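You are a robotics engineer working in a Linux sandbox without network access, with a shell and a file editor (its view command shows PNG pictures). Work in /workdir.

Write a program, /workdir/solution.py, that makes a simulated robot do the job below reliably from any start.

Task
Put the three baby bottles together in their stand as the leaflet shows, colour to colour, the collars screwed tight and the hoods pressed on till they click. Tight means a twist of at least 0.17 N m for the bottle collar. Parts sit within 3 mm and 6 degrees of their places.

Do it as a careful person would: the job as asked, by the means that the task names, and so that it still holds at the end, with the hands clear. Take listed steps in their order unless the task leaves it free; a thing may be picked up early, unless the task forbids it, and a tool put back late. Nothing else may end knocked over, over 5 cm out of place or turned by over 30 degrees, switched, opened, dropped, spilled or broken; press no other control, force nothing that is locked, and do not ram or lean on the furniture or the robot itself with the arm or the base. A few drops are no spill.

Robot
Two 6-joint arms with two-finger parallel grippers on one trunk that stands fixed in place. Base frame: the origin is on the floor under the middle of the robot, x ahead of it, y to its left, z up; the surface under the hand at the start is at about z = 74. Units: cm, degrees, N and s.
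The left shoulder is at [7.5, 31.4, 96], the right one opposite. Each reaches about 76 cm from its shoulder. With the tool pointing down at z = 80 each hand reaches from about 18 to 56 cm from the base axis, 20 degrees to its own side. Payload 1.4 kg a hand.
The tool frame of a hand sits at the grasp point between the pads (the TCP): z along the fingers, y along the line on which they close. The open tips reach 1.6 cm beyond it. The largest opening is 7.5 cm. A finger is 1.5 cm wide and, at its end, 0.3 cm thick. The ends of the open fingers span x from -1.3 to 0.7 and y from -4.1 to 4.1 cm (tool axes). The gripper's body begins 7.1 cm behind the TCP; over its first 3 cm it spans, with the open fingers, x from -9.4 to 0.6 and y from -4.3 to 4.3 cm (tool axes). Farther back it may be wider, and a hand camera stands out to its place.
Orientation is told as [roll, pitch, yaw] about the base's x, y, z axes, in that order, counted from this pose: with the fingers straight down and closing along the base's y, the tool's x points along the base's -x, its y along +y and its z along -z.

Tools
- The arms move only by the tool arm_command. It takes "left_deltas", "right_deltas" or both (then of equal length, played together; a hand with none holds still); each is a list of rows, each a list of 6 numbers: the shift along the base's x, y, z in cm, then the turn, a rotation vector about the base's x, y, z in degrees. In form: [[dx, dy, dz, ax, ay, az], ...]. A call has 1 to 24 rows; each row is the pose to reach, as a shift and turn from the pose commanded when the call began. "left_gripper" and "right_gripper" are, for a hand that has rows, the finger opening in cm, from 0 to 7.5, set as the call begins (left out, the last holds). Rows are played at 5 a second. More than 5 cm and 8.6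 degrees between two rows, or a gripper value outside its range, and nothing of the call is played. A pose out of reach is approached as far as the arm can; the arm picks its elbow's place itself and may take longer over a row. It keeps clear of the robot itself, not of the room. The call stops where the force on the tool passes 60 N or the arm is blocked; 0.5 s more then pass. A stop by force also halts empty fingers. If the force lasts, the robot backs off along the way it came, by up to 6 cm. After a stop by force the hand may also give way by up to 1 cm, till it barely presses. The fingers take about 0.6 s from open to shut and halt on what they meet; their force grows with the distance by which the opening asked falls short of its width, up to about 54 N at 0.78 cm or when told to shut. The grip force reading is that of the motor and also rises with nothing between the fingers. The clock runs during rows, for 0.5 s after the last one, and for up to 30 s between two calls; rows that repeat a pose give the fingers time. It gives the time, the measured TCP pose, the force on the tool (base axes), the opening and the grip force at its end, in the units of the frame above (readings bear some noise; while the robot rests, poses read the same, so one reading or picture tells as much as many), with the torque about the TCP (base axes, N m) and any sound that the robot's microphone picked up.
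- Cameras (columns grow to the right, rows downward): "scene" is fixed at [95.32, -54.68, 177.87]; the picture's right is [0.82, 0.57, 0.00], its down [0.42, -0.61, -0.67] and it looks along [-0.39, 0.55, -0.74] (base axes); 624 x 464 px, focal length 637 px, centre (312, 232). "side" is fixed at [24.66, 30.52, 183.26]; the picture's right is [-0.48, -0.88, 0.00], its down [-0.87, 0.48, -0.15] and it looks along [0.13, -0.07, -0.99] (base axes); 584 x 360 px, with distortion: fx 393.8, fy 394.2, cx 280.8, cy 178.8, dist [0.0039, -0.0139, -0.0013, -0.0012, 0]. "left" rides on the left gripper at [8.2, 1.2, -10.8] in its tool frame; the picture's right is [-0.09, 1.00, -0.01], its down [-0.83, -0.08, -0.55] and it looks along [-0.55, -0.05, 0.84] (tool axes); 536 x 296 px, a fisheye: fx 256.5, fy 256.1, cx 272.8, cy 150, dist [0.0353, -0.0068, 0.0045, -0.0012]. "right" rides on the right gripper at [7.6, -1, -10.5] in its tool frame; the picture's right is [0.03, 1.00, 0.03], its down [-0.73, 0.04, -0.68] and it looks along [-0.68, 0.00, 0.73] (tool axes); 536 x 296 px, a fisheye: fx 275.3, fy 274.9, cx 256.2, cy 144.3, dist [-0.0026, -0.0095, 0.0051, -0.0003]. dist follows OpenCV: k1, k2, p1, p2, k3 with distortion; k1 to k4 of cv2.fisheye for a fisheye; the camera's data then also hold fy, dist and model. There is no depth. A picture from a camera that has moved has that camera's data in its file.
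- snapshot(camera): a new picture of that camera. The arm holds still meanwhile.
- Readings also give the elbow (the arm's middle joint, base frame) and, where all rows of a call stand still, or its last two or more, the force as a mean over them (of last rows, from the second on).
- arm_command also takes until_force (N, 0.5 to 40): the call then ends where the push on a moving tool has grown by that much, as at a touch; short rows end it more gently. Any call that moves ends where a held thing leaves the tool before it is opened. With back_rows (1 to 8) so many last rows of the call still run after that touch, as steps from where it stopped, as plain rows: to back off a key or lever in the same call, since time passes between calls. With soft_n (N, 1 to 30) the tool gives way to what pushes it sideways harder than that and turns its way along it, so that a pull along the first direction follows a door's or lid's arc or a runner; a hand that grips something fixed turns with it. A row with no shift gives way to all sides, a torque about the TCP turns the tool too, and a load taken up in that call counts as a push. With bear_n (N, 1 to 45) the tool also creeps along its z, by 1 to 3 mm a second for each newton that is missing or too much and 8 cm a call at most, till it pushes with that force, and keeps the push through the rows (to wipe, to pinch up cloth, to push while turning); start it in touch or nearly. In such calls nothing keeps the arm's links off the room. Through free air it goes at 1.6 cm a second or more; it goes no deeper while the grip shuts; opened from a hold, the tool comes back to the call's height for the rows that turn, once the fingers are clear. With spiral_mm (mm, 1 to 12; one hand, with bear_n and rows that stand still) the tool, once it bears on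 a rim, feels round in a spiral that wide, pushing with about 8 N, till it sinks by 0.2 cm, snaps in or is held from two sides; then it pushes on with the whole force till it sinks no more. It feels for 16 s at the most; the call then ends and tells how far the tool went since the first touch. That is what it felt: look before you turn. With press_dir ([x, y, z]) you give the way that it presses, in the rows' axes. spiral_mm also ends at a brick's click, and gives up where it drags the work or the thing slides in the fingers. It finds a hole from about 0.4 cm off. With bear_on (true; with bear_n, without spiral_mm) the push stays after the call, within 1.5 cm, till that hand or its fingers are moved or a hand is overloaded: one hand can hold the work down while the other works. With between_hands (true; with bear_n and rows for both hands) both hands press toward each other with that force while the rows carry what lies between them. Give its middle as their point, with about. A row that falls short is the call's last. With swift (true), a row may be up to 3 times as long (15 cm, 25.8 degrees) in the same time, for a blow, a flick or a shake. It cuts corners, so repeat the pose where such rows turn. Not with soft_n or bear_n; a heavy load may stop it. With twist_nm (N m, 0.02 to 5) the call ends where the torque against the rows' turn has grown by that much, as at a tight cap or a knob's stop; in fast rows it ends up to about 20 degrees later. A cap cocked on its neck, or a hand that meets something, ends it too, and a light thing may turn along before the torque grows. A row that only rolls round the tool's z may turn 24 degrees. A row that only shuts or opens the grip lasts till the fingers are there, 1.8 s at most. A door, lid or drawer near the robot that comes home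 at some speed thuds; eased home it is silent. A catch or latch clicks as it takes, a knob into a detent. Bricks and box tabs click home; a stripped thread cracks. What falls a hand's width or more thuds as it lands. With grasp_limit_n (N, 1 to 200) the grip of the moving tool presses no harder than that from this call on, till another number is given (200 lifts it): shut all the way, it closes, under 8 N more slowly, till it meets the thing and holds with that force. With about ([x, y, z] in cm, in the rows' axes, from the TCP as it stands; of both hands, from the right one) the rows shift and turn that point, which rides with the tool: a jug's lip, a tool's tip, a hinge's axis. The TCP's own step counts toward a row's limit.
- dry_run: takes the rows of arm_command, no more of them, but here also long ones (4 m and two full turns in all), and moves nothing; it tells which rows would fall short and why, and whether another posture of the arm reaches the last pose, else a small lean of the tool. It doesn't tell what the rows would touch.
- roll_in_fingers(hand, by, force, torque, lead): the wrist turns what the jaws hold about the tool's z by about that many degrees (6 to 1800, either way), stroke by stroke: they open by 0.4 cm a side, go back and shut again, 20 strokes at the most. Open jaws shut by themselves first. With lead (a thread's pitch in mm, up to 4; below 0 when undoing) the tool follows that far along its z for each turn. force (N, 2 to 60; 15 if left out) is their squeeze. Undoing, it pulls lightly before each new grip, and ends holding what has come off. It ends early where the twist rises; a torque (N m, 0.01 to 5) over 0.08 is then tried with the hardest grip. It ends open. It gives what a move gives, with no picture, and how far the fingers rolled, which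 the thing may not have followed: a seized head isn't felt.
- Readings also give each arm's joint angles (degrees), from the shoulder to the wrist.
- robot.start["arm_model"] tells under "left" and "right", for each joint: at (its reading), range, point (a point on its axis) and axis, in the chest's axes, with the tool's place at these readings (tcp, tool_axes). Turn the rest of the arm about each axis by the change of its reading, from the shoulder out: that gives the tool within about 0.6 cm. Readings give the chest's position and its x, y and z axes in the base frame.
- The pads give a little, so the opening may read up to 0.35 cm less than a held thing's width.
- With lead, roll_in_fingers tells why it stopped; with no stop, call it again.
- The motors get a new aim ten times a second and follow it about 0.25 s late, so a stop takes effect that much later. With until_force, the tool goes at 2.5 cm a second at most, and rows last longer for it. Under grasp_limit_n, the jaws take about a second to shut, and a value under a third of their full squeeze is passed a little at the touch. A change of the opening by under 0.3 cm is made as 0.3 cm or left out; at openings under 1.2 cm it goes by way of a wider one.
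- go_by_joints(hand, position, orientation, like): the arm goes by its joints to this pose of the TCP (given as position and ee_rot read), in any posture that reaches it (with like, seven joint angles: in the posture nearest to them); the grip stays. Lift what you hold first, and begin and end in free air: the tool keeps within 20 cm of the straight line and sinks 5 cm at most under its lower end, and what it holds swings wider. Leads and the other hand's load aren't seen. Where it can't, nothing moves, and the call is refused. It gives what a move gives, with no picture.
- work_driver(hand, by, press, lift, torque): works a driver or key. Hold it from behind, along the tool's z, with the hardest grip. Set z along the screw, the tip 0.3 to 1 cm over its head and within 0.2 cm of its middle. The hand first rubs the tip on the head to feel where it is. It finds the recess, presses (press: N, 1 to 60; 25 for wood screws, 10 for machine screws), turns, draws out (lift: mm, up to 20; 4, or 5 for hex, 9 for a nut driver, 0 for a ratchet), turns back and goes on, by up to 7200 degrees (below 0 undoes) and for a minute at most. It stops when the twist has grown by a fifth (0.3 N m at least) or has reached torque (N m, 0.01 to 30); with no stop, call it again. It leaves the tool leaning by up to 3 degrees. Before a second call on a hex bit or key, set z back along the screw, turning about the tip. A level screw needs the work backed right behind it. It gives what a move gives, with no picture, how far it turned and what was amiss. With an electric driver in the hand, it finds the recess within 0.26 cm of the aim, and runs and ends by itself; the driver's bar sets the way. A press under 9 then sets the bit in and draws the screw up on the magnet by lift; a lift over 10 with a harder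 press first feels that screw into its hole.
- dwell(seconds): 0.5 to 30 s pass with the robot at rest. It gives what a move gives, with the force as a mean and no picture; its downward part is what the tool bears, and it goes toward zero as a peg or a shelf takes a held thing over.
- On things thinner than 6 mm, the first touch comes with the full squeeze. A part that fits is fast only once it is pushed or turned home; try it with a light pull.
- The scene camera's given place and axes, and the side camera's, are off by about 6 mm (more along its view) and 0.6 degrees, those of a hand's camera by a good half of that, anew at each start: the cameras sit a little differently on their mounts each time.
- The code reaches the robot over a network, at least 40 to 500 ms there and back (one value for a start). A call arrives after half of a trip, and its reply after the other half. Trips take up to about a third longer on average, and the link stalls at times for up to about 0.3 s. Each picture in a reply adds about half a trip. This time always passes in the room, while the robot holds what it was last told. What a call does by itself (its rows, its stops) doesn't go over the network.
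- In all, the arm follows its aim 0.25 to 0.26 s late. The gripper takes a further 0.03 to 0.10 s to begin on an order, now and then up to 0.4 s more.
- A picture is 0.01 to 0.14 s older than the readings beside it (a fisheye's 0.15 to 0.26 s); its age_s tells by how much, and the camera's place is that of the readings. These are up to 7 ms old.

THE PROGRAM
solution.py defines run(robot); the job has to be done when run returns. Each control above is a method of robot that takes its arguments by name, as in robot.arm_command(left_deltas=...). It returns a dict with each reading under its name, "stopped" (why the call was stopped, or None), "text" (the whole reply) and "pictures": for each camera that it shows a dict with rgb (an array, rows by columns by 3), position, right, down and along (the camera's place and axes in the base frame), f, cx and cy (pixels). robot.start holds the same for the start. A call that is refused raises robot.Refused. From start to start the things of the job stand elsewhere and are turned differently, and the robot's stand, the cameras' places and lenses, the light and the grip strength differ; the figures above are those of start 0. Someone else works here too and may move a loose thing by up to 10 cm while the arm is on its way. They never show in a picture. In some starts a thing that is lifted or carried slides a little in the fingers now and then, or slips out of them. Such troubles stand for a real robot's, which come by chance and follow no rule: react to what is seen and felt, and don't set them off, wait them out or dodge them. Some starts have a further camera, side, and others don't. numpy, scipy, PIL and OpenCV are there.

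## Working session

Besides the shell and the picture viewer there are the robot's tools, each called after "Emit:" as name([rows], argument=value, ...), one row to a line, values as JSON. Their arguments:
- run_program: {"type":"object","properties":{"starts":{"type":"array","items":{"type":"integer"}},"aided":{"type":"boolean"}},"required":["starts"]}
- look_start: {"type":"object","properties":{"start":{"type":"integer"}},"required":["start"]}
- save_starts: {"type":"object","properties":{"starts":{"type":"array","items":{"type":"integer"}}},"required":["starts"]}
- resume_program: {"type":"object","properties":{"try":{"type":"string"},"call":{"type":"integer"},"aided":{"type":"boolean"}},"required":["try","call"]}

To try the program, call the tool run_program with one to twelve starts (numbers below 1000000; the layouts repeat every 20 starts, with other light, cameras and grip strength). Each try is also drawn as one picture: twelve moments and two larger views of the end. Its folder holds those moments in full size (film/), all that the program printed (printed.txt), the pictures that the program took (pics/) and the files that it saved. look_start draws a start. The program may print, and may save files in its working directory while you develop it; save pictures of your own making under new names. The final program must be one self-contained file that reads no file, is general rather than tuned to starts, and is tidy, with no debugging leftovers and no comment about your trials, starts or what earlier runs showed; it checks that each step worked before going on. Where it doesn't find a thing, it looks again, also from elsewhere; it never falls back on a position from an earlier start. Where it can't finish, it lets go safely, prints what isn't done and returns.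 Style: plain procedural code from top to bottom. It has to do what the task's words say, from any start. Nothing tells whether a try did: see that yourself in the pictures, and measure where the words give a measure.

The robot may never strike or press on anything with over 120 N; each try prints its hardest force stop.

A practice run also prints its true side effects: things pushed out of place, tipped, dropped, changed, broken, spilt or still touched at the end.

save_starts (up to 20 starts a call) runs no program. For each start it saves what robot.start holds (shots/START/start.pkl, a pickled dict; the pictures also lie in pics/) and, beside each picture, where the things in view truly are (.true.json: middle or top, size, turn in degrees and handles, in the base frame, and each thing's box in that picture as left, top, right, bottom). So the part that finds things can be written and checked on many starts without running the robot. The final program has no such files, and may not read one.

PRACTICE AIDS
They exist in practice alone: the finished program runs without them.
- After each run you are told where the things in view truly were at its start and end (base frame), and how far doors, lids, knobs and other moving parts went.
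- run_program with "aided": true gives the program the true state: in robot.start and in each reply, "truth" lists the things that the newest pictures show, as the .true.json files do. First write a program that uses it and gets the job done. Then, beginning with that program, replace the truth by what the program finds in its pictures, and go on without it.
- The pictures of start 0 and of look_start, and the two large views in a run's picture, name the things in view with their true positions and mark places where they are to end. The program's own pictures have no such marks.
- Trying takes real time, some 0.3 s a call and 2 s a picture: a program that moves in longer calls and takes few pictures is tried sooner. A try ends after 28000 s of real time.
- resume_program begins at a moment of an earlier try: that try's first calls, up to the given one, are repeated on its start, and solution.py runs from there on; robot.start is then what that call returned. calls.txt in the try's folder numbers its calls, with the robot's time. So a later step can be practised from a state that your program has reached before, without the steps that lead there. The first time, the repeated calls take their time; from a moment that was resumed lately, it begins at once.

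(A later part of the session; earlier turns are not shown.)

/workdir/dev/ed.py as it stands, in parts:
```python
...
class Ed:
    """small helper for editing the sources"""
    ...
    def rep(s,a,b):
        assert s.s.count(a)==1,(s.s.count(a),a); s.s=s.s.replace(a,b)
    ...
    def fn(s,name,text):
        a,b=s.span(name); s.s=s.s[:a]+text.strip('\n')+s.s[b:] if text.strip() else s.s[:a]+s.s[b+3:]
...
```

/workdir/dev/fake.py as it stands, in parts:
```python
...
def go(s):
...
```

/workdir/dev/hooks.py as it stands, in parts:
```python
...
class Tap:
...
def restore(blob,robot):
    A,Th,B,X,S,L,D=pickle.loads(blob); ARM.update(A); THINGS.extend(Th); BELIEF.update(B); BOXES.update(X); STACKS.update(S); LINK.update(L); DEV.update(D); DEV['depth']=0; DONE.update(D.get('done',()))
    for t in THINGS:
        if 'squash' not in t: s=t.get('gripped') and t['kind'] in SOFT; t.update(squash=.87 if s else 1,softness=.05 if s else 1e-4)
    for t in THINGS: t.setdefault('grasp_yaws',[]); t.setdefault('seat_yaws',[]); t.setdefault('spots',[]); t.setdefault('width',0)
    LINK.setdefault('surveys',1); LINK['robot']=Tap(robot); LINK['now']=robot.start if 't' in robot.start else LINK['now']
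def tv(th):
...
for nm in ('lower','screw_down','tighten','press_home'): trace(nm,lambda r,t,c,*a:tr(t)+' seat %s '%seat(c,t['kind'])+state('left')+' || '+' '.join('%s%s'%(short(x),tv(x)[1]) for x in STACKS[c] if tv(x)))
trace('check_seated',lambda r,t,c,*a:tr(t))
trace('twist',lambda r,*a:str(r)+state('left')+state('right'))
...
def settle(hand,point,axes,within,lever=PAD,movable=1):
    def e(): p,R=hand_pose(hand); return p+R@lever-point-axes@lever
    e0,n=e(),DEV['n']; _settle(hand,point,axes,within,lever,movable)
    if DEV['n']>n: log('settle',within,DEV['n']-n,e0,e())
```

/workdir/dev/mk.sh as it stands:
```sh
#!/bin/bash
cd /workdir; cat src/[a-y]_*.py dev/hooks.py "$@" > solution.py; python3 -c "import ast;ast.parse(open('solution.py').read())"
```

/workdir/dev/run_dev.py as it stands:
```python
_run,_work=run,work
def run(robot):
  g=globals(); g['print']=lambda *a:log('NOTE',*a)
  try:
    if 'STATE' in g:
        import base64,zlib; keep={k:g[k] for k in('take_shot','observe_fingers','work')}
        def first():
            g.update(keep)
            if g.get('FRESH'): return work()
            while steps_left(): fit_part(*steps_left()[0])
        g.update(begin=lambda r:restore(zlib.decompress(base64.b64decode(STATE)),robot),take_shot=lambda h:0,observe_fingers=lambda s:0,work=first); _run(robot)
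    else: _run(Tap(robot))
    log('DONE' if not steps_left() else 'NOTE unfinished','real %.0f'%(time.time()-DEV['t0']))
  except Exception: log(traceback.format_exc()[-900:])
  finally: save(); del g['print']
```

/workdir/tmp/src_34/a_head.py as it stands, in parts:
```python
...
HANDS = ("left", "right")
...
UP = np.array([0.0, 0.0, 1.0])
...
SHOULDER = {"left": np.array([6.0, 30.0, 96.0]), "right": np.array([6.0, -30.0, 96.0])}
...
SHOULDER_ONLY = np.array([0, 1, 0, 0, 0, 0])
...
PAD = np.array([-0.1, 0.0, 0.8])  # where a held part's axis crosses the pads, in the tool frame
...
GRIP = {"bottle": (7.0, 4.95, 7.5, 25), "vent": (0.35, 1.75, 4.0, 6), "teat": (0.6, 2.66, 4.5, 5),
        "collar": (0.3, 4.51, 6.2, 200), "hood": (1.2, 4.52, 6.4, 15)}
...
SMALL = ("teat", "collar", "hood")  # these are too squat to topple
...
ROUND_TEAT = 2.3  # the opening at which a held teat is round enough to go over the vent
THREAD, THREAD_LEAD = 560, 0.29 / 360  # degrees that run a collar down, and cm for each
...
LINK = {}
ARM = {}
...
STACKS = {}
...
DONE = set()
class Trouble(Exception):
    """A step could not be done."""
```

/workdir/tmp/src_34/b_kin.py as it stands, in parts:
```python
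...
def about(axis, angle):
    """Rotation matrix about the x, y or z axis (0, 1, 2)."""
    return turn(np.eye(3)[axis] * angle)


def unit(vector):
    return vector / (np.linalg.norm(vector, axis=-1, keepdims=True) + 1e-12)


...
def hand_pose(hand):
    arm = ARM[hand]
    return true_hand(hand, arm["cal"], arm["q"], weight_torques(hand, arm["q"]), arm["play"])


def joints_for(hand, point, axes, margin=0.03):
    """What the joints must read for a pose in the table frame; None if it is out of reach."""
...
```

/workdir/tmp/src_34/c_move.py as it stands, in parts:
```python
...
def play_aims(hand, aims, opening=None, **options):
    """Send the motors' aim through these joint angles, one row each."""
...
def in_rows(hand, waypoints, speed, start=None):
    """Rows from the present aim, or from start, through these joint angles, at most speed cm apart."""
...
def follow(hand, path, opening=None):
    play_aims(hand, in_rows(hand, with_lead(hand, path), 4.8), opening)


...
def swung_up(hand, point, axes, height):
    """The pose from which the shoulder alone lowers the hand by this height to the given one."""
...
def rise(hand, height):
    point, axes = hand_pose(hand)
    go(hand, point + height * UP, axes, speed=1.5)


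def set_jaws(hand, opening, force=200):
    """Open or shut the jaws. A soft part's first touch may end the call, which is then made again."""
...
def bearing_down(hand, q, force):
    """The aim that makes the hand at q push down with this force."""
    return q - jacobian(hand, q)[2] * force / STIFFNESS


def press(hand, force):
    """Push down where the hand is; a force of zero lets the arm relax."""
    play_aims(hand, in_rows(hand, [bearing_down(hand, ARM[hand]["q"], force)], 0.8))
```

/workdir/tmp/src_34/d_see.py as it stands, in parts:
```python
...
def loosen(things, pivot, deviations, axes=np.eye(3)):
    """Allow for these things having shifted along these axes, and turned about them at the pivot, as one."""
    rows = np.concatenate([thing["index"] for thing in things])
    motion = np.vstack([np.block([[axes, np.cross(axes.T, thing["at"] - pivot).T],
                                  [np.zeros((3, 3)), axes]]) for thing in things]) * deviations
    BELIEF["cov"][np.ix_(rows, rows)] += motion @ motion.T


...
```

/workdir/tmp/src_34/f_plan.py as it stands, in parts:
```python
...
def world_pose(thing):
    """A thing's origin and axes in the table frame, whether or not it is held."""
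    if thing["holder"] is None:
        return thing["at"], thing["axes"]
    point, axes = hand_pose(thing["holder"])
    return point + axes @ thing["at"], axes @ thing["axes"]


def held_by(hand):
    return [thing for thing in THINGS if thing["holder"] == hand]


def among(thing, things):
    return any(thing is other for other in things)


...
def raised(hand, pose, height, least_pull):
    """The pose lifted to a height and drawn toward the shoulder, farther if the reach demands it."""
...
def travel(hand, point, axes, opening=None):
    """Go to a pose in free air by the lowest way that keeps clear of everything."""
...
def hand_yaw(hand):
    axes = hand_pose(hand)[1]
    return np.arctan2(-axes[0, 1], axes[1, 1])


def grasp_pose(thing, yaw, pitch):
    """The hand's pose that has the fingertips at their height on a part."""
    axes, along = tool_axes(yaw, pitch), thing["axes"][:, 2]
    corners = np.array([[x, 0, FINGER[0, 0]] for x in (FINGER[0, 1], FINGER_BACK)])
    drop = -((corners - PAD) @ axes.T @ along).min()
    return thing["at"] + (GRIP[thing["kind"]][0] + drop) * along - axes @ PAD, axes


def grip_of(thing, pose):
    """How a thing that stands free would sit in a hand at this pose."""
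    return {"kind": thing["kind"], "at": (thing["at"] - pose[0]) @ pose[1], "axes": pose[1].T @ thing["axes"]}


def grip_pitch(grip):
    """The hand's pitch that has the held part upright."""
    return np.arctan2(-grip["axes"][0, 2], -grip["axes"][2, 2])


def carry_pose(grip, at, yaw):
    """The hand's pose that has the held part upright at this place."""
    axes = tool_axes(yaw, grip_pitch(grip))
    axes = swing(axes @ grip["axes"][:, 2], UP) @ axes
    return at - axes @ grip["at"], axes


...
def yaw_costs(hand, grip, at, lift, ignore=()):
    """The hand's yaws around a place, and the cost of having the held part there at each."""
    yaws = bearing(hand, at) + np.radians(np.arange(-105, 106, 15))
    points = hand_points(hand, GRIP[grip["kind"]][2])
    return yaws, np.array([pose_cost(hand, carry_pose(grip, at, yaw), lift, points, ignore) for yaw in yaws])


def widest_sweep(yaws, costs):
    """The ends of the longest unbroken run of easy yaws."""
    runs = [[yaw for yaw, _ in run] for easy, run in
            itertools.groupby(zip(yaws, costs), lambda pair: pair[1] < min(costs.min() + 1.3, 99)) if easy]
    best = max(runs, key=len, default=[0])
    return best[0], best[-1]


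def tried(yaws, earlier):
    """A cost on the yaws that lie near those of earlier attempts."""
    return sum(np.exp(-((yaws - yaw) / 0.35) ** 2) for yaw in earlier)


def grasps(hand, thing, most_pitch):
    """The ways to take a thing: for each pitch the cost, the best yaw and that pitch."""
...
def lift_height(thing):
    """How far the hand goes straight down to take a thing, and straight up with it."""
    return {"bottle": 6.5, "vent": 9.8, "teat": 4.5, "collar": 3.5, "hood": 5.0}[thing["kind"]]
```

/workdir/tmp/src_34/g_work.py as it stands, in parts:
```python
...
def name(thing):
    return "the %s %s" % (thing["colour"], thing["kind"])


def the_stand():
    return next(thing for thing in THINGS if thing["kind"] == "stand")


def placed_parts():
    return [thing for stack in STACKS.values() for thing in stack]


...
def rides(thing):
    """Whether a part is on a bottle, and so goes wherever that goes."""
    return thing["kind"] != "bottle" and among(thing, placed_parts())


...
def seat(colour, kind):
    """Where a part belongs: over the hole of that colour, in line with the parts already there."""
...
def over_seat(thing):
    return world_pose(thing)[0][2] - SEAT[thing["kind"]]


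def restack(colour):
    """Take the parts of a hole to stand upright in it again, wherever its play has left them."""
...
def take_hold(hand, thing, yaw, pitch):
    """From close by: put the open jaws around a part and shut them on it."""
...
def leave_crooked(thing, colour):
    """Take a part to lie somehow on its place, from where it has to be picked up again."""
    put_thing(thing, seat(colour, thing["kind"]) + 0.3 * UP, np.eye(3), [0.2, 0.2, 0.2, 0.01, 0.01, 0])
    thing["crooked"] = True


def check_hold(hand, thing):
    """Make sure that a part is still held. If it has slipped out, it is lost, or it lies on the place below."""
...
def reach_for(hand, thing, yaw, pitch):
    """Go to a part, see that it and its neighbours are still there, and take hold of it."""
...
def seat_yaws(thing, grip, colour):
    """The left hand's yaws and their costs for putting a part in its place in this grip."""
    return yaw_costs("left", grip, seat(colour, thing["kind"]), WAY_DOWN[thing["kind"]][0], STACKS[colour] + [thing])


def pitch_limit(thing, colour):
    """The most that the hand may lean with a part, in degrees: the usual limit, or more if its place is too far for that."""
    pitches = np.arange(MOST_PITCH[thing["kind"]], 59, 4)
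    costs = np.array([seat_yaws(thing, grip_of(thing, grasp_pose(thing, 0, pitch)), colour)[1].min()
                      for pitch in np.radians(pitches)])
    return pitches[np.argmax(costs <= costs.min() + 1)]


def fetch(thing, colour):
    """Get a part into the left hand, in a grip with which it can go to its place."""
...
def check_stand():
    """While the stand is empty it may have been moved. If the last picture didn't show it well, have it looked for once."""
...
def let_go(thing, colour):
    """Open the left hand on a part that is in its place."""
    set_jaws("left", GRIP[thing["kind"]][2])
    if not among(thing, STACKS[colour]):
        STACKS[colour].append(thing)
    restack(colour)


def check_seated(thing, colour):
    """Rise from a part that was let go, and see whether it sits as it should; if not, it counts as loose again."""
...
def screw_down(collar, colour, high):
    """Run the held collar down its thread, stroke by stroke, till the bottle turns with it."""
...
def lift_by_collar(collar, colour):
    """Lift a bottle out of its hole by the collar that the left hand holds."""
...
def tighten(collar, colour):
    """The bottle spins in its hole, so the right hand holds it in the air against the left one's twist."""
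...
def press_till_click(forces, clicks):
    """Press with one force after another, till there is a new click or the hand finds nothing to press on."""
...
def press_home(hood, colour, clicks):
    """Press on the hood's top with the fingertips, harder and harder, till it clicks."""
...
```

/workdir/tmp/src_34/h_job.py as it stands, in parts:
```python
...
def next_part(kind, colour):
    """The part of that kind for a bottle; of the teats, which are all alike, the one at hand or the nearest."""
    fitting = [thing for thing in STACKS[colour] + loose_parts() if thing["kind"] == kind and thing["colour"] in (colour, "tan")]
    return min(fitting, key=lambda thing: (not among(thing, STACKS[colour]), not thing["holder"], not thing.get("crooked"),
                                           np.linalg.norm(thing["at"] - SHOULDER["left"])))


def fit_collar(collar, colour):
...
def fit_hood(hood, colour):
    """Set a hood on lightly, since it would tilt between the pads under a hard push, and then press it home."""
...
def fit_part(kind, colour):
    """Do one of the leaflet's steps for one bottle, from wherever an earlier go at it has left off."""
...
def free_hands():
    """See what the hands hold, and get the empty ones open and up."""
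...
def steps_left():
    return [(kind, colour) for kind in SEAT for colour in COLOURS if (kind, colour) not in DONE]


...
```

```bash
cd /workdir && export OMP_NUM_THREADS=1; for r in 30 31 34; do python3 dev/ins.py $r col 2>&1 | cut -c1-260; done; cat dev/insb.py
```

```text
40: 1.6(0,0) 0.5(-1,-2) 0.4(-2,0) 0.4(-1,1) | 0.0(1,0) 0.0(0,0) 3.6(0,0) 12.1(-107,-77) | 12.0(-106,-79) 12.0(-106,-79) 4.3(0,0) 4.3(0,0) | 1.5(1,1) 0.6(-1,1) 0.4(0,0) 0.4(0,1) | 0.0(0,0) 0.0(0,0) 3.7(-1,0) 0.0(0,0) | 0.0(0,0) 0.0(0,0) 4.1(0,0) 4.1(0,0) | 1.6(
41: 1.4(-1,-1) 1.4(-1,-1) 0.5(0,0) 0.4(0,0) | 0.1(0,0) 0.1(0,0) 3.4(0,0) 9.2(-135,28) | 9.1(-132,24) 9.1(-132,24) 4.0(0,0) 2.6(0,0) | 1.3(-1,0) 0.7(-1,0) 0.5(1,0) 0.4(0,0) | 0.1(0,0) 0.1(0,1) 3.6(0,0) 0.0(0,0) | 0.0(0,0) 0.0(0,0) 3.9(-1,0) 2.9(0,0) | 1.2(0,-1)
42: 1.1(0,0) 0.4(0,0) 0.4(0,1) 0.4(0,0) | 0.0(0,1) 0.0(0,1) 3.7(-1,0) 12.0(-126,52) | 11.9(-125,51) 11.9(-125,51) 3.8(-1,0) 2.7(-1,0) | 1.3(0,0) 1.3(-2,0) 0.4(0,-1) 0.4(0,0) | 0.0(0,0) 0.0(0,0) 3.7(0,0) -0.1(9,169) | -0.1(9,169) -0.1(9,169) 3.9(0,1) 2.7(-1,0) 
43: 1.3(-1,0) 0.5(0,0) 0.4(0,0) 0.4(0,0) | 0.0(-1,-1) 0.0(-1,-1) 3.7(-1,-1) 12.0(-96,16) | 11.9(-93,15) 11.9(-93,15) 4.1(0,0) 3.0(1,-1) | 1.7(5,-2) 1.9(3,-3) 1.6(1,-4) 6.1(-1,-3) | 1.7(3,-2) 1.9(2,-1) 1.6(2,-4) 6.0(1,-4) | 1.7(4,1) 1.7(5,1) 1.6(2,-4) 6.0(0,-4)
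44: 1.7(4,1) 1.6(4,1) 1.8(5,-3) 6.0(3,-2) | 1.7(3,0) 1.7(5,1) 1.7(4,-4) 5.6(3,-3) | 1.7(4,0) 1.7(5,0) 1.6(5,-2) 5.9(4,-3) | 1.4(0,0) 0.9(0,0) 0.4(1,0) 0.4(1,0) | 0.0(0,0) 0.0(0,0) 3.7(0,0) 12.0(-148,-71) | 11.7(-144,-72) 11.7(-144,-72) 3.7(0,0) 4.0(0,1) | 1.5(
45: 1.0(1,0) 0.5(-1,0) 0.4(-1,-1) 0.4(-1,0) | 0.0(0,0) 0.0(0,0) 3.8(-1,0) 8.9(-105,92) | 8.8(-104,93) 8.8(-104,93) 3.9(-1,0) 2.7(-1,0) | 1.6(4,-2) 1.4(4,-3) 0.6(-1,0) 0.4(-1,0) | 0.0(-1,0) 0.0(-1,0) 3.6(-1,0) 0.0(28,169) | 0.0(28,169) 0.0(28,169) 4.2(0,-1) 2.6
46: 1.5(0,-1) 1.3(0,0) 1.3(-1,0) 5.5(1,1) | 1.1(0,0) 0.4(1,1) 0.4(1,1) 0.4(0,0) | 0.0(1,0) 0.0(0,0) 3.5(0,0) 11.9(-133,8) | 11.9(-130,6) 11.9(-130,6) 4.3(0,0) 3.6(-1,1) | 1.3(-1,0) 1.3(-1,0) 0.3(0,-1) 0.4(0,0) | -0.1(0,0) 0.0(0,0) 3.6(-1,0) -0.1(0,-1) | -0.1(0
47: 1.7(3,0) 1.6(3,0) 1.2(0,1) 5.8(1,0) | 1.7(4,-1) 1.6(5,-1) 1.5(1,-3) 5.7(-1,-2) | 1.7(4,-2) 1.5(5,-2) 1.7(5,-3) 5.8(2,-4) | 1.7(2,0) 1.6(3,0) 1.5(2,-3) 5.9(2,-2) | 1.5(71,-22) 1.4(72,-22) 0.5(63,-23) 0.4(65,-25) | 0.1(64,-26) 0.1(64,-26) 3.6(62,-26) 12.0(-7
48: 1.2(1,0) 0.6(1,1) 0.4(1,0) 0.4(1,1) | 0.0(0,0) 0.0(0,0) 3.3(0,0) 12.1(-163,-2) | 12.0(-162,-3) 12.0(-162,-3) 4.2(-1,0) 2.4(-1,0) | 1.6(0,0) 0.5(0,0) 0.4(0,-1) 0.4(0,0) | 0.0(0,0) 0.0(0,0) 3.4(0,0) 0.0(10,169) | 0.0(10,169) 0.0(10,169) 4.2(1,0) 2.5(1,0) | 1
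49: 1.1(0,0) 0.7(1,-1) 0.4(-1,0) 0.4(0,1) | 0.0(1,-1) 0.0(1,-1) 3.5(0,0) 12.1(-148,69) | 12.0(-145,67) 12.0(-145,67) 3.9(0,0) 2.4(0,1) | 1.3(0,0) 0.7(1,0) 0.4(0,1) 0.4(1,1) | 0.0(0,0) 0.0(0,0) 3.4(0,0) 0.0(75,152) | 0.0(75,152) 0.0(75,152) 4.0(-1,0) 2.7(0,0) |
43: 1.1(-1,0) 0.4(1,-1) 0.4(1,-1) 0.4(1,0) | 0.0(1,0) 0.0(1,0) 3.9(0,0) 12.1(-98,16) | 12.2(-94,13) 12.2(-94,13) 4.3(0,0) 3.1(1,0) | 1.5(-1,0) 0.5(1,0) 0.4(1,0) 0.4(1,0) | 0.0(0,-1) 0.0(0,-1) 4.0(0,0) 0.0(29,168) | 0.0(29,168) 0.0(29,168) 4.4(0,1) 4.4(0,1) | 1
47: 1.4(0,0) 1.3(-1,-1) 0.4(0,0) 0.4(1,1) | 0.0(0,0) 0.0(0,0) 3.7(0,0) 12.1(-118,27) | 12.0(-115,25) 12.0(-115,25) 4.5(0,0) 2.9(0,0) | 1.4(0,0) 0.6(0,0) 0.4(-1,0) 0.4(0,0) | 0.0(0,0) 0.0(0,0) 3.5(-1,-1) 0.0(0,1) | 0.0(0,1) 0.0(0,1) 4.0(0,0) 3.3(0,-1) | 1.5(-1,
50: 1.3(-1,0) 1.2(0,0) 0.4(1,0) 0.3(1,0) | 0.0(0,-1) 0.0(1,-1) 3.8(0,-1) 11.8(-84,-9) | 12.1(-80,-12) 12.1(-80,-12) 4.2(0,1) 3.1(0,1) | 1.3(-1,1) 1.2(-1,1) 0.4(1,0) 0.4(0,0) | -0.1(0,0) 0.0(0,0) 3.8(0,1) -0.1(1,1) | -0.1(1,1) -0.1(1,1) 4.1(-1,0) 3.1(0,0) | 1.0
51: 1.1(0,0) 0.5(1,0) 0.4(0,0) 0.4(0,0) | 0.0(1,-1) 0.0(1,-1) 3.8(0,-1) 11.9(-140,12) | 11.7(-138,11) 11.7(-138,11) 4.4(1,0) 4.2(0,0) | 1.4(0,0) 1.4(0,1) 0.5(-1,-1) 0.4(0,-1) | 0.0(0,1) 0.0(0,0) 3.8(-1,0) 0.0(0,0) | 0.0(-28,167) 0.0(-28,167) 4.8(0,0) 2.9(-1,0)
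52: 1.3(-2,0) 1.3(-2,0) 0.4(0,-1) 0.4(0,1) | 0.0(0,0) 0.0(1,0) 3.5(0,1) 15.0(-176,17) | 14.9(-173,16) 14.9(-173,16) 4.4(-1,1) 2.5(-1,1) | 1.3(-1,1) 0.9(0,0) 0.4(0,0) 0.4(-1,-1) | 0.0(1,-1) 0.0(1,-1) 3.6(0,-1) 0.0(113,128) | 0.0(113,128) 0.0(113,128) 4.4(1,0) 2
53: 1.3(-1,0) 1.4(-2,1) 0.4(1,0) 0.4(0,-1) | 0.0(0,-1) 0.0(0,-1) 4.1(0,-1) 11.9(-115,8) | 12.1(-113,5) 12.1(-113,5) 4.3(0,-1) 3.1(0,-1) | 1.3(-1,0) 0.7(1,0) 0.3(1,0) 0.3(0,-1) | -0.1(0,-1) 0.0(0,-1) 3.6(0,-1) -0.1(1,-1) | -0.1(-37,163) -0.1(-37,163) 4.2(1,0) 3
54: 
55: 1.4(0,0) 0.7(2,0) 0.4(-1,0) 0.4(0,0) | 0.0(0,0) 0.0(0,0) 4.1(-1,0) 12.0(-162,38) | 12.1(-162,38) 12.1(-162,38) 4.3(-1,0) 3.1(0,0) | 1.5(-1,0) 1.4(-2,1) 0.4(1,-1) 0.4(0,1) | 0.0(0,-1) 0.0(0,-1) 3.7(0,-1) 0.0(1,1) | 0.0(1,1) 0.0(1,1) 4.4(1,0) 3.4(1,0) | 2.0(
56: 1.0(-1,0) 0.5(0,0) 0.4(0,0) 0.4(0,0) | 0.0(0,-1) 0.0(0,-1) 3.6(-1,-1) 11.9(-144,-10) | 12.1(-142,-11) 12.1(-142,-11) 4.3(0,0) 3.2(0,0) | 1.4(-1,0) 1.3(-1,1) 0.4(0,0) 0.4(0,0) | 0.0(-1,0) 0.0(-1,0) 3.7(-1,0) 0.0(0,0) | 0.0(0,0) 0.0(0,0) 4.2(0,0) 3.2(0,0) | 
57: 1.2(0,0) 0.5(0,1) 0.3(1,0) 0.4(0,1) | 0.0(1,0) 0.0(1,0) 3.9(1,0) 12.0(-85,95) | 12.0(-82,93) 12.0(-82,93) 4.3(0,0) 3.2(0,1) | 1.3(0,0) 1.3(-2,1) 0.4(-1,-1) 0.4(-1,-1) | 0.0(0,0) 0.0(0,0) 3.8(-1,0) -0.1(0,1) | -0.1(0,1) -0.1(0,1) 4.4(0,0) 3.5(0,0) | 1.1(1,1
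58: 0.9(0,1) 0.4(0,1) 0.4(-1,1) 0.4(0,0) | 0.0(0,0) 0.0(0,0) 3.8(-1,0) 11.9(-109,-43) | 12.0(-109,-45) 12.0(-109,-45) 4.4(-1,0) 3.2(0,0) | 1.6(0,1) 0.5(0,1) 0.4(0,1) 0.4(-1,0) | 0.0(0,-1) 0.0(-1,-1) 3.8(-1,-1) 0.0(0,0) | 0.0(0,0) 0.0(0,0) 4.2(0,-1) 3.0(0,0) | 
59: 1.5(1,1) 0.6(0,0) 0.4(0,0) 0.4(0,0) | 0.0(1,-1) 0.0(1,-1) 3.8(0,-1) 12.0(-146,36) | 12.0(-144,35) 12.0(-144,35) 4.2(1,0) 4.4(1,0) | 1.5(0,0) 1.4(0,1) 0.5(1,-2) 0.4(1,-1) | 0.0(-1,-1) 0.1(-1,-1) 3.9(-1,0) 0.0(0,1) | 0.0(-2,171) 0.0(-2,171) 4.3(-1,0) 3.0(-1,
68: 0.9(-1,-1) 0.5(0,-1) 0.4(0,-1) 0.4(1,0) | 0.0(-1,-1) 0.0(0,-1) 3.7(-1,-1) 12.1(-163,-3) | 12.1(-162,-4) 12.1(-162,-4) 4.3(1,0) 2.7(0,0) | 0.8(-1,1) 0.4(1,0) 0.4(1,0) 0.4(0,0) | 0.0(0,1) 0.0(0,1) 3.6(0,1) 0.0(10,169) | 0.0(10,169) 0.0(10,169) 4.5(0,1) 2.7(0
69: 1.1(-1,1) 0.6(0,-1) 0.4(0,-1) 0.4(0,-1) | 0.0(0,0) 0.0(0,0) 4.2(0,-1) 11.8(-150,71) | 12.0(-147,68) 12.0(-147,68) 4.5(-1,0) 2.4(0,0) | 1.5(-2,0) 0.5(1,0) 0.4(0,0) 0.4(1,0) | 0.0(-1,0) 0.0(-1,0) 3.7(-1,0) 0.0(75,153) | 0.0(75,153) 0.0(75,153) 4.2(0,0) 3.8(0
71: 1.4(-1,0) 1.3(-1,0) 0.4(1,0) 0.4(1,0) | 0.0(0,0) 0.0(0,0) 4.0(-1,0) 12.0(-139,15) | 11.9(-137,14) 11.9(-137,14) 4.4(0,0) 3.0(-1,0) | 1.4(-1,0) 1.4(-2,1) 0.5(0,-1) 0.4(0,0) | 0.0(-1,1) 0.0(-1,1) 3.9(-1,1) 0.0(-1,0) | 0.0(-1,0) 0.0(-1,0) 4.6(-1,-1) 3.0(-1,-1
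74: 1.7(2,-1) 1.5(2,0) 1.2(3,-2) 6.6(1,-1) | 
import sys,re; sys.path.insert(0,'/workdir/dev')
from replay import *
# insb.py RUN...: per bottle insertion with collar: est height, true height before release, collar offset from its later rest (ahead, aside; mm), stand shift
for r_ in sys.argv[1:]:
 for d in sorted(glob.glob(W+'runs/%03d_*'%int(r_))):
    L=open(d+'/log.txt').read().split('\n'); T={t[3]:t for t in tape(os.path.basename(d)) if t[2]}; z0=[t for t in T[0][2]['truth'] if t['name']=='bottle stand'][0]['foot_top_z'][0]; print(d[-2:],end=': '); col=False
    for l in L:
        col|='fit_part collar' in l
        m=re.match(r'\[(\d+) \d+\] +-> .bot at \[(.*?)\] .* seat \[(.*?)\]',l)
        if m and col:
            n=int(m[1]); at_=np.array(m[2].split(),float); seat=np.array(m[3].split(),float)
            g=lambda k,nm:min([np.array(t['centre']) for t in T[k][2]['truth'] if t['name']==nm] or [np.zeros(3)],key=lambda c:np.linalg.norm(c[:2]-seat[:2]))
            u=seat[:2]-[6,30]; u/=np.linalg.norm(u); o=10*(g(n,'bottle collar')-g(n+2,'bottle collar'))
            print('%.1f %.1f (%.0f,%.0f) est%.0f'%(at_[2]-.78,o[2]/10,o[:2]@u,u[0]*o[1]-u[1]*o[0],10*(at_-seat)[:2]@u),end=' | ')
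    print()
```

```bash
cd /workdir && export OMP_NUM_THREADS=1; cat dev/ed.py; cat > tmp/e35.py <<'EOF'
import sys; sys.path.insert(0,'/workdir/dev')
from ed import Ed
with Ed('a_head') as e:
    e.rep('''# Heights of a part over its place: where it arrives, where it must be centred, where it has entered, where it ends.
WAY_DOWN = {"bottle": (4.4, 2.5, 2.1, 0.1), "vent": (9.6, 0.4, 0.2, 0.2), "teat": (3.0, 0.9, 0.7, 0.7),
            "collar": (6.4, 1.7, 1.2, 0.5), "hood": (5.2, 0.6, 0.3, 0.3)}
# A part that stays higher than this has met a rim; so has a collar that does after its first stroke.
STUCK, STUCK_AFTER_STROKE = {"bottle": 1.8, "vent": 0.9, "collar": 1.6, "hood": 0.5}, 0.9
ASIDE = (0, -0.15, 0.15, 0, -0.3, 0.3)  # how far ahead of its place a part is aimed, attempt by attempt
''','''# Heights of a part over its place: where it arrives, where it must be centred, where it has entered, where it ends.
WAY_DOWN = {"bottle": (4.4, 2.5, 2.1, 0.1), "vent": (9.6, 0.4, 0.2, 0.2), "teat": (3.0, 0.9, 0.7, 0.7),
            "collar": (6.4, 1.7, 1.2, 0.5), "hood": (5.2, 0.6, 0.3, 0.3)}
STUCK = {"bottle": 0.8, "vent": 0.9, "teat": 2.5, "collar": 0.9, "hood": 0.5}  # a part that stays higher has met a rim
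ASIDE = np.array([0, -0.15, 0.15, -0.3, 0.3])  # how far ahead of its place a part is aimed, attempt by attempt
''')
    e.rep('''SOFT = (''','''DEEP_GRIP = -0.45  # the fingertips' height on a collar that is on its bottle
SOFT = (''')
    e.rep('"bottle": (7.0, 4.95, 7.5, 25)','"bottle": (7.0, 4.95, 7.5, 14)')
with Ed('c_move') as e:
    e.rep('''    LINK["clicks"] += any(''','''    LINK["clicked"] |= any(''')
    e.fn('rise','''def rise(hand, height):
    """Go straight up or down; from where the reach ends, also toward the shoulder."""
    point, axes = hand_pose(hand)
    inward, path = unit((SHOULDER[hand] - point) * [1, 1, 0]), []
    for up in np.linspace(0, height, 2 + int(abs(height) / 1.5))[1:]:
        choices = (joints_for(hand, point + up * UP + pull * inward, axes, 0.02) for pull in np.arange(0, 6, 0.3))
        path += itertools.islice((q for q in choices if q is not None), 1)
    follow(hand, path)
''')
with Ed('d_see') as e:
    e.rep('clicks=0','clicked=False')
with Ed('f_plan') as e:
    e.rep('''    return thing["at"] + (GRIP[thing["kind"]][0] + drop) * along - axes @ PAD, axes''',
          '''    height = DEEP_GRIP if thing["kind"] == "collar" and rides(thing) else GRIP[thing["kind"]][0]
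    return thing["at"] + (height + drop) * along - axes @ PAD, axes''')
with Ed('g_work') as e:
    e.fn('lower','''def seat_pose(thing, colour, height, ahead=0):
    """The left hand's pose that has its part this high over its place, at the yaw chosen last."""
    yaw = thing["seat_yaws"][-1]
    return carry_pose(thing, seat(colour, thing["kind"]) + about(2, yaw) @ [ahead, 0, height], yaw)


def arrive(thing, colour):
    """Carry the left hand's part to over its place, and see that the place is ready for it."""
    kind, height = thing["kind"], WAY_DOWN[thing["kind"]][0]
    yaws, costs = seat_yaws(thing, thing, colour)
    if costs.min() == np.inf:
        raise Trouble("%s cannot go to its place in this grip" % name(thing))
    thing["seat_yaws"].append(yaws[np.argmin(costs + 0.6 * tried(yaws, thing["seat_yaws"]))])
    if kind != "bottle":
        restack(colour)
    travel("left", *seat_pose(thing, colour, height))
    check_hold("left", thing)
    check_stand()
    if kind == "collar" and not STACKS[colour][-1]["seen"]:
        check_seated(STACKS[colour][-1], colour)
        go("left", *seat_pose(thing, colour, height))
    settle("left", *seat_pose(thing, colour, height), 0.25, thing["at"])


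def ease_in(thing, colour, rim, ahead):
    """Centre the left hand's part by the camera over a rim, sink it past that by the shoulder alone, and go on down."""
    _, centred, entered, last = WAY_DOWN[thing["kind"]]
    go("left", *swung_up("left", *seat_pose(thing, colour, rim + 0.3, ahead), 0.6), speed=1.2)
    for count in range(4):
        check_hold("left", thing)
        point, axes = swung_up("left", *seat_pose(thing, colour, rim, ahead), 0.6)
        if count and np.linalg.norm((point + axes @ thing["at"] - world_pose(thing)[0]) * [1, 1, 0.5]) < 0.12:
            break
        settle("left", point, axes, 0.08, thing["at"])
    point, axes = swung_up("left", *seat_pose(thing, colour, rim, ahead), entered - centred)
    try:
        if thing["kind"] == "teat":
            set_jaws("left", ROUND_TEAT)
        settle("left", point, axes, 0.11, thing["at"], SHOULDER_ONLY)
    except Trouble:
        if thing["kind"] != "teat":  # held so lightly, a teat may drop the last few millimetres
            raise
    if rim + entered - centred > last + 0.1:
        trail = 0.12 if thing["kind"] == "bottle" else 0  # on a long way down the elbow trails
        go("left", *seat_pose(thing, colour, last, ahead + trail), speed=0.7)


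def went_down(thing, colour):
    """Whether the left hand's part has passed all rims. A collar needs a turn for that, and a hood a light push."""
    kind = thing["kind"]
    if kind in ("bottle", "vent"):
        check_hold("left", thing)
    elif kind == "collar" and over_seat(thing) < WAY_DOWN[kind][1] - 0.1:
        thing["turned"] = 0
        stroke(thing, colour)
    elif kind == "hood":
        press_till_click((3, 7))
    return over_seat(thing) < STUCK[kind] or (kind == "hood" and LINK["clicked"])


def lower(thing, colour):
    """Bring the left hand's part down in its place. Where it meets a rim, aim a little aside."""
    kind = thing["kind"]
    first, rim = WAY_DOWN[kind][:2]
    arrive(thing, colour)
    for ahead in -ASIDE if kind == "bottle" else ASIDE:
        ease_in(thing, colour, rim, ahead)
        if went_down(thing, colour):
            return
        if kind not in SMALL:
            rim = over_seat(thing)
        jostle(0.1)
    rise("left", first - over_seat(thing))
    raise Trouble("%s does not go down" % name(thing))
''')
    e.fn('check_down','')
    e.fn('let_go','''def let_go(thing, colour):
    """Open the left hand on a part that is in its place."""
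    set_jaws("left", GRIP[thing["kind"]][2])
    if not among(thing, STACKS[colour]):
        STACKS[colour].append(thing)
    restack(colour)
    if thing["kind"] == "bottle":
        jostle(0.2)


def unseat(thing, colour):
    """Count the top part of a hole as loose again."""
    STACKS[colour].pop()
    DONE.discard((thing["kind"], colour))
    leave_crooked(thing, colour)
''')
    e.rep('''        STACKS[colour].pop()
        DONE.discard((thing["kind"], colour))
        leave_crooked(thing, colour)
    raise Trouble("%s does not sit''','''        unseat(thing, colour)
    raise Trouble("%s does not sit''')
    e.rep('''    loosen([the_stand()] + placed_parts(), the_stand()["at"], [0.05, 0.05, 0, 0, 0, 0.003])
''','''    jostle(0.05)


def jostle(amount):
    """Allow for the stand having been pushed by about this much, with all that is in it."""
    things = [the_stand()] + [thing for thing in placed_parts() if not thing["holder"]]
    loosen(things, the_stand()["at"], [amount, amount, 0, 0, 0, 0.06 * amount])
''')
    e.fn('stroke','''def collar_sweep(collar, colour):
    """Where the held collar turns on its bottle, and the least and the greatest yaw of the hand there."""
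    at = np.r_[seat(colour, "collar")[:2], world_pose(collar)[0][2]]
    return (at, *widest_sweep(*yaw_costs("left", collar, at, 0, STACKS[colour])))


def stroke(collar, colour):
    """Turn the held collar clockwise as far as the hand can, bearing down on it."""
    at, low, _ = collar_sweep(collar, colour)
    path = [joints_for("left", *carry_pose(collar, at, yaw)) for yaw in np.arange(hand_yaw("left"), low, -np.radians(6))]
    path = list(itertools.takewhile(lambda q: q is not None, path))
    play_aims("left", in_rows("left", [bearing_down("left", q, 8) for q in path], 2.0))
    press("left", 0)
    collar["turned"] += 6 * len(path)
''')
    e.fn('start_thread','''def take_collar(collar, colour):
    """Take hold of a collar that is on its bottle, with the hand wound back for a stroke."""
    _, _, pitch = min(grasps("left", collar, pitch_limit(collar, colour)), default=(0, 0, 0.5))
    grip = grip_of(collar, grasp_pose(collar, 0, pitch))
    reach_for("left", collar, widest_sweep(*seat_yaws(collar, grip, colour))[1], pitch)
''')
    e.fn('screw_down','''def screw_down(collar, colour):
    """Run the held collar down its thread, stroke by stroke, till the bottle turns with it."""
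    for _ in range(18):
        if collar["turned"] > THREAD:
            return
        (at, _, high), pitch = collar_sweep(collar, colour), grip_pitch(collar)
        back = [joints_for("left", *carry_pose(collar, at, yaw)) for yaw in np.arange(hand_yaw("left"), high, np.radians(7))]
        let_go(collar, colour)
        follow("left", [q for q in back if q is not None])
        take_hold("left", collar, high, pitch)
        stroke(collar, colour)
    raise Trouble("%s does not take its thread" % name(collar))
''')
    e.rep('''        DONE.add(("bottle", colour))
        raise Trouble("%s has not taken''','''        DONE.add(("bottle", colour))
        DONE.discard(("collar", colour))
        raise Trouble("%s has not taken''')
    e.fn('press_till_click','''def press_till_click(forces):
    """Press with one force after another, till there is a click or the hand finds nothing to press on."""
    lowest = hand_pose("left")[0][2] - 1.5
    for force in forces:
        if not LINK["clicked"] and hand_pose("left")[0][2] > lowest - 0.03 * force:
            press("left", force)
    press("left", 0)
''')
    e.rep('def press_home(hood, colour, clicks):','def press_home(hood, colour):')
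    e.rep('press_till_click((4, 8, 13, 18, 24, 30, 36, 42, 48, 54), clicks)','press_till_click((4, 8, 13, 18, 24, 30, 36, 42, 48, 54))')
    e.rep('''    if LINK["clicks"] == clicks:
        check_seated''','''    if not LINK["clicked"]:
        check_seated''')
with Ed('h_job') as e:
    e.fn('fit_collar','''def fit_collar(collar, colour):
    if among(collar, STACKS[colour]):
        if not collar["holder"]:
            take_collar(collar, colour)
        stroke(collar, colour)
    else:
        fetch(collar, colour)
        lower(collar, colour)
        STACKS[colour].append(collar)
    screw_down(collar, colour)
    lift_by_collar(collar, colour)
    tighten(collar, colour)
''')
    e.fn('fit_hood','''def fit_hood(hood, colour):
    """Set a hood on lightly, since it would tilt between the pads under a hard push, and then press it home."""
    if not among(hood, STACKS[colour]):
        fetch(hood, colour)
        lower(hood, colour)
        let_go(hood, colour)
        if LINK["clicked"]:
            rise("left", lift_height(hood))
        else:
            check_seated(hood, colour)
    if not LINK["clicked"]:
        press_home(hood, colour)


def fit_loosely(thing, colour):
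    """Set a bottle, a vent or a teat in its place. One that was let go there but not seen to sit well is set anew."""
    stack = STACKS[colour]
    if among(thing, stack) and thing["shown"] and not thing["holder"]:
        if thing is stack[-1]:
            unseat(thing, colour)
        elif np.linalg.norm(thing["at"] - seat(colour, "bottle")) < 3:
            thing["crooked"] = False
            restack(colour)
            loosen(stack, thing["at"], [0.1, 0.1, 0.6, 0.04, 0.04, 0])
            take_collar(stack[-1], colour)
            lift_by_collar(stack[-1], colour)
    fetch(thing, colour)
    lower(thing, colour)
    let_go(thing, colour)
    check_seated(thing, colour)
''')
    e.fn('fit_part','''def fit_part(kind, colour):
    """Do one of the leaflet's steps for one bottle, from wherever an earlier go at it has left off."""
    thing = next_part(kind, colour)
    if kind == "collar":
        fit_collar(thing, colour)
    elif kind == "hood":
        fit_hood(thing, colour)
    else:
        fit_loosely(thing, colour)
    DONE.add((kind, colour))
    LINK["clicked"] = False
''')
    e.fn('free_hands','''def free_hand(hand):
    """See what a hand holds; if it is empty, get it open and up."""
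    if held_by(hand):
        check_hold(hand, held_by(hand)[0])
    elif hand_pose(hand)[0][2] < 21:
        set_jaws(hand, ARM[hand]["open"])
        travel(hand, *raised(hand, hand_pose(hand), 22, 0))
''')
    e.rep('''    free_hands()
''','''    for hand in HANDS:
        free_hand(hand)
''')
    e.rep('''        try:
            for thing in held_by(hand)[:1]:''','''        try:
            if steps_left():
                free_hand(hand)
            for thing in held_by(hand)[:1]:''')
EOF
python3 tmp/e35.py; grep -n "clicks" src/*.py; sed -i "s/LINK.setdefault('surveys',1);/LINK.setdefault('surveys',1); LINK.setdefault('clicked',False);/; s/^trace('check_seated'/trace('went_down',lambda r,t,c:('' if r else 'STUCK ')+tr(t)+' over %.2f off %s'%(over_seat(t),(world_pose(t)[0]-seat(c,t['kind']))[:2]))\ntrace('check_seated'/" dev/hooks.py; cat dev/sum.sh; bash dev/mk.sh dev/run_dev.py; python3 dev/fake.py 9 11 14 28 | cut -c1-250
```

```text
import re
class Ed:
    """small helper for editing the sources"""
    def __init__(s,n): s.p='/workdir/src/%s.py'%n if '/' not in n else n; s.s=open(s.p).read()
    def __enter__(s): return s
    def __exit__(s,t,*a):
        if t is None: open(s.p,'w').write(s.s)
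    def rep(s,a,b):
        assert s.s.count(a)==1,(s.s.count(a),a); s.s=s.s.replace(a,b)
    def span(s,name):
        a=re.search(r'^def %s\('%name,s.s,re.M).start(); m=re.search(r'\n\n\n|\n*\Z',s.s[a:]); return a,a+m.start()
    def fn(s,name,text):
        a,b=s.span(name); s.s=s.s[:a]+text.strip('\n')+s.s[b:] if text.strip() else s.s[:a]+s.s[b+3:]
    def after(s,name,text):
        a,b=s.span(name); s.s=s.s[:b]+'\n\n\n'+text.strip('\n')+s.s[b:]
src/g_work.py:485:    """Press on the hood's top with the fingertips, harder and harder, till it clicks."""
#!/bin/bash
# sum.sh RUN: troubles per start
for d in $(ls -dv /workdir/runs/$(printf %03d $1)_start*); do echo "== ${d##*/}"; grep "TROUBLE\|SLID\|DONE\|heard\|REFUSED\|FALLEN\|Error\|NOTE" $d/log.txt | grep -v "Trying again\|Not done\|heard: snap'\]" | sed 's/; the commanded pose is now the measured one//; s/truetilt/tt/' | cut -c1-${2:-170} | head -${3:-8}; done
9 Lgbot:10 Lybot:10 Lpbot:10 Lgven:26 Lyven:14 Lpven:14 Lttea:22 Lttea:26 Rttea:18 Lttea:10 Lgcol:10 Lycol:18 Rpcol:10 Lpcol:10 Lghoo:18 Lyhoo:10 Lphoo:10
    [] [473 844] DONE real 20
11 Lgbot:22 Lybot:10 Lpbot:14 Lgven:42 Lyven:26 Lpven:34 Lttea:10 Lttea:10 Lttea:18 Lgcol:18 Rycol:10 Lycol:10 Lpcol:22 Lghoo:34 Lyhoo:38 Lphoo:38
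    [] [477 837] DONE real 13
14 Lgbot:22 Lybot:14 Lpbot:10 Lgven:34 Lyven:22 Lpven:26 Lttea:26 Lttea:14 Rttea:10 Lttea:10 Lgcol:26 Lycol:18 Lpcol:18 Rghoo:34 Lghoo:30 Lyhoo:22 Lphoo:34
    [] [482 866] DONE real 15
28 Lgbot:10 Lybot:6 Lpbot:10 Lgven:38 Lyven:38 Lpven:38 Lttea:10 Lttea:10 Lttea:26 Lgcol:14 Lycol:10 Rpcol:10 Lpcol:10 Lghoo:10 Ryhoo:30 Lyhoo:10 Lphoo:30
    [] [475 848] DONE real 16
```

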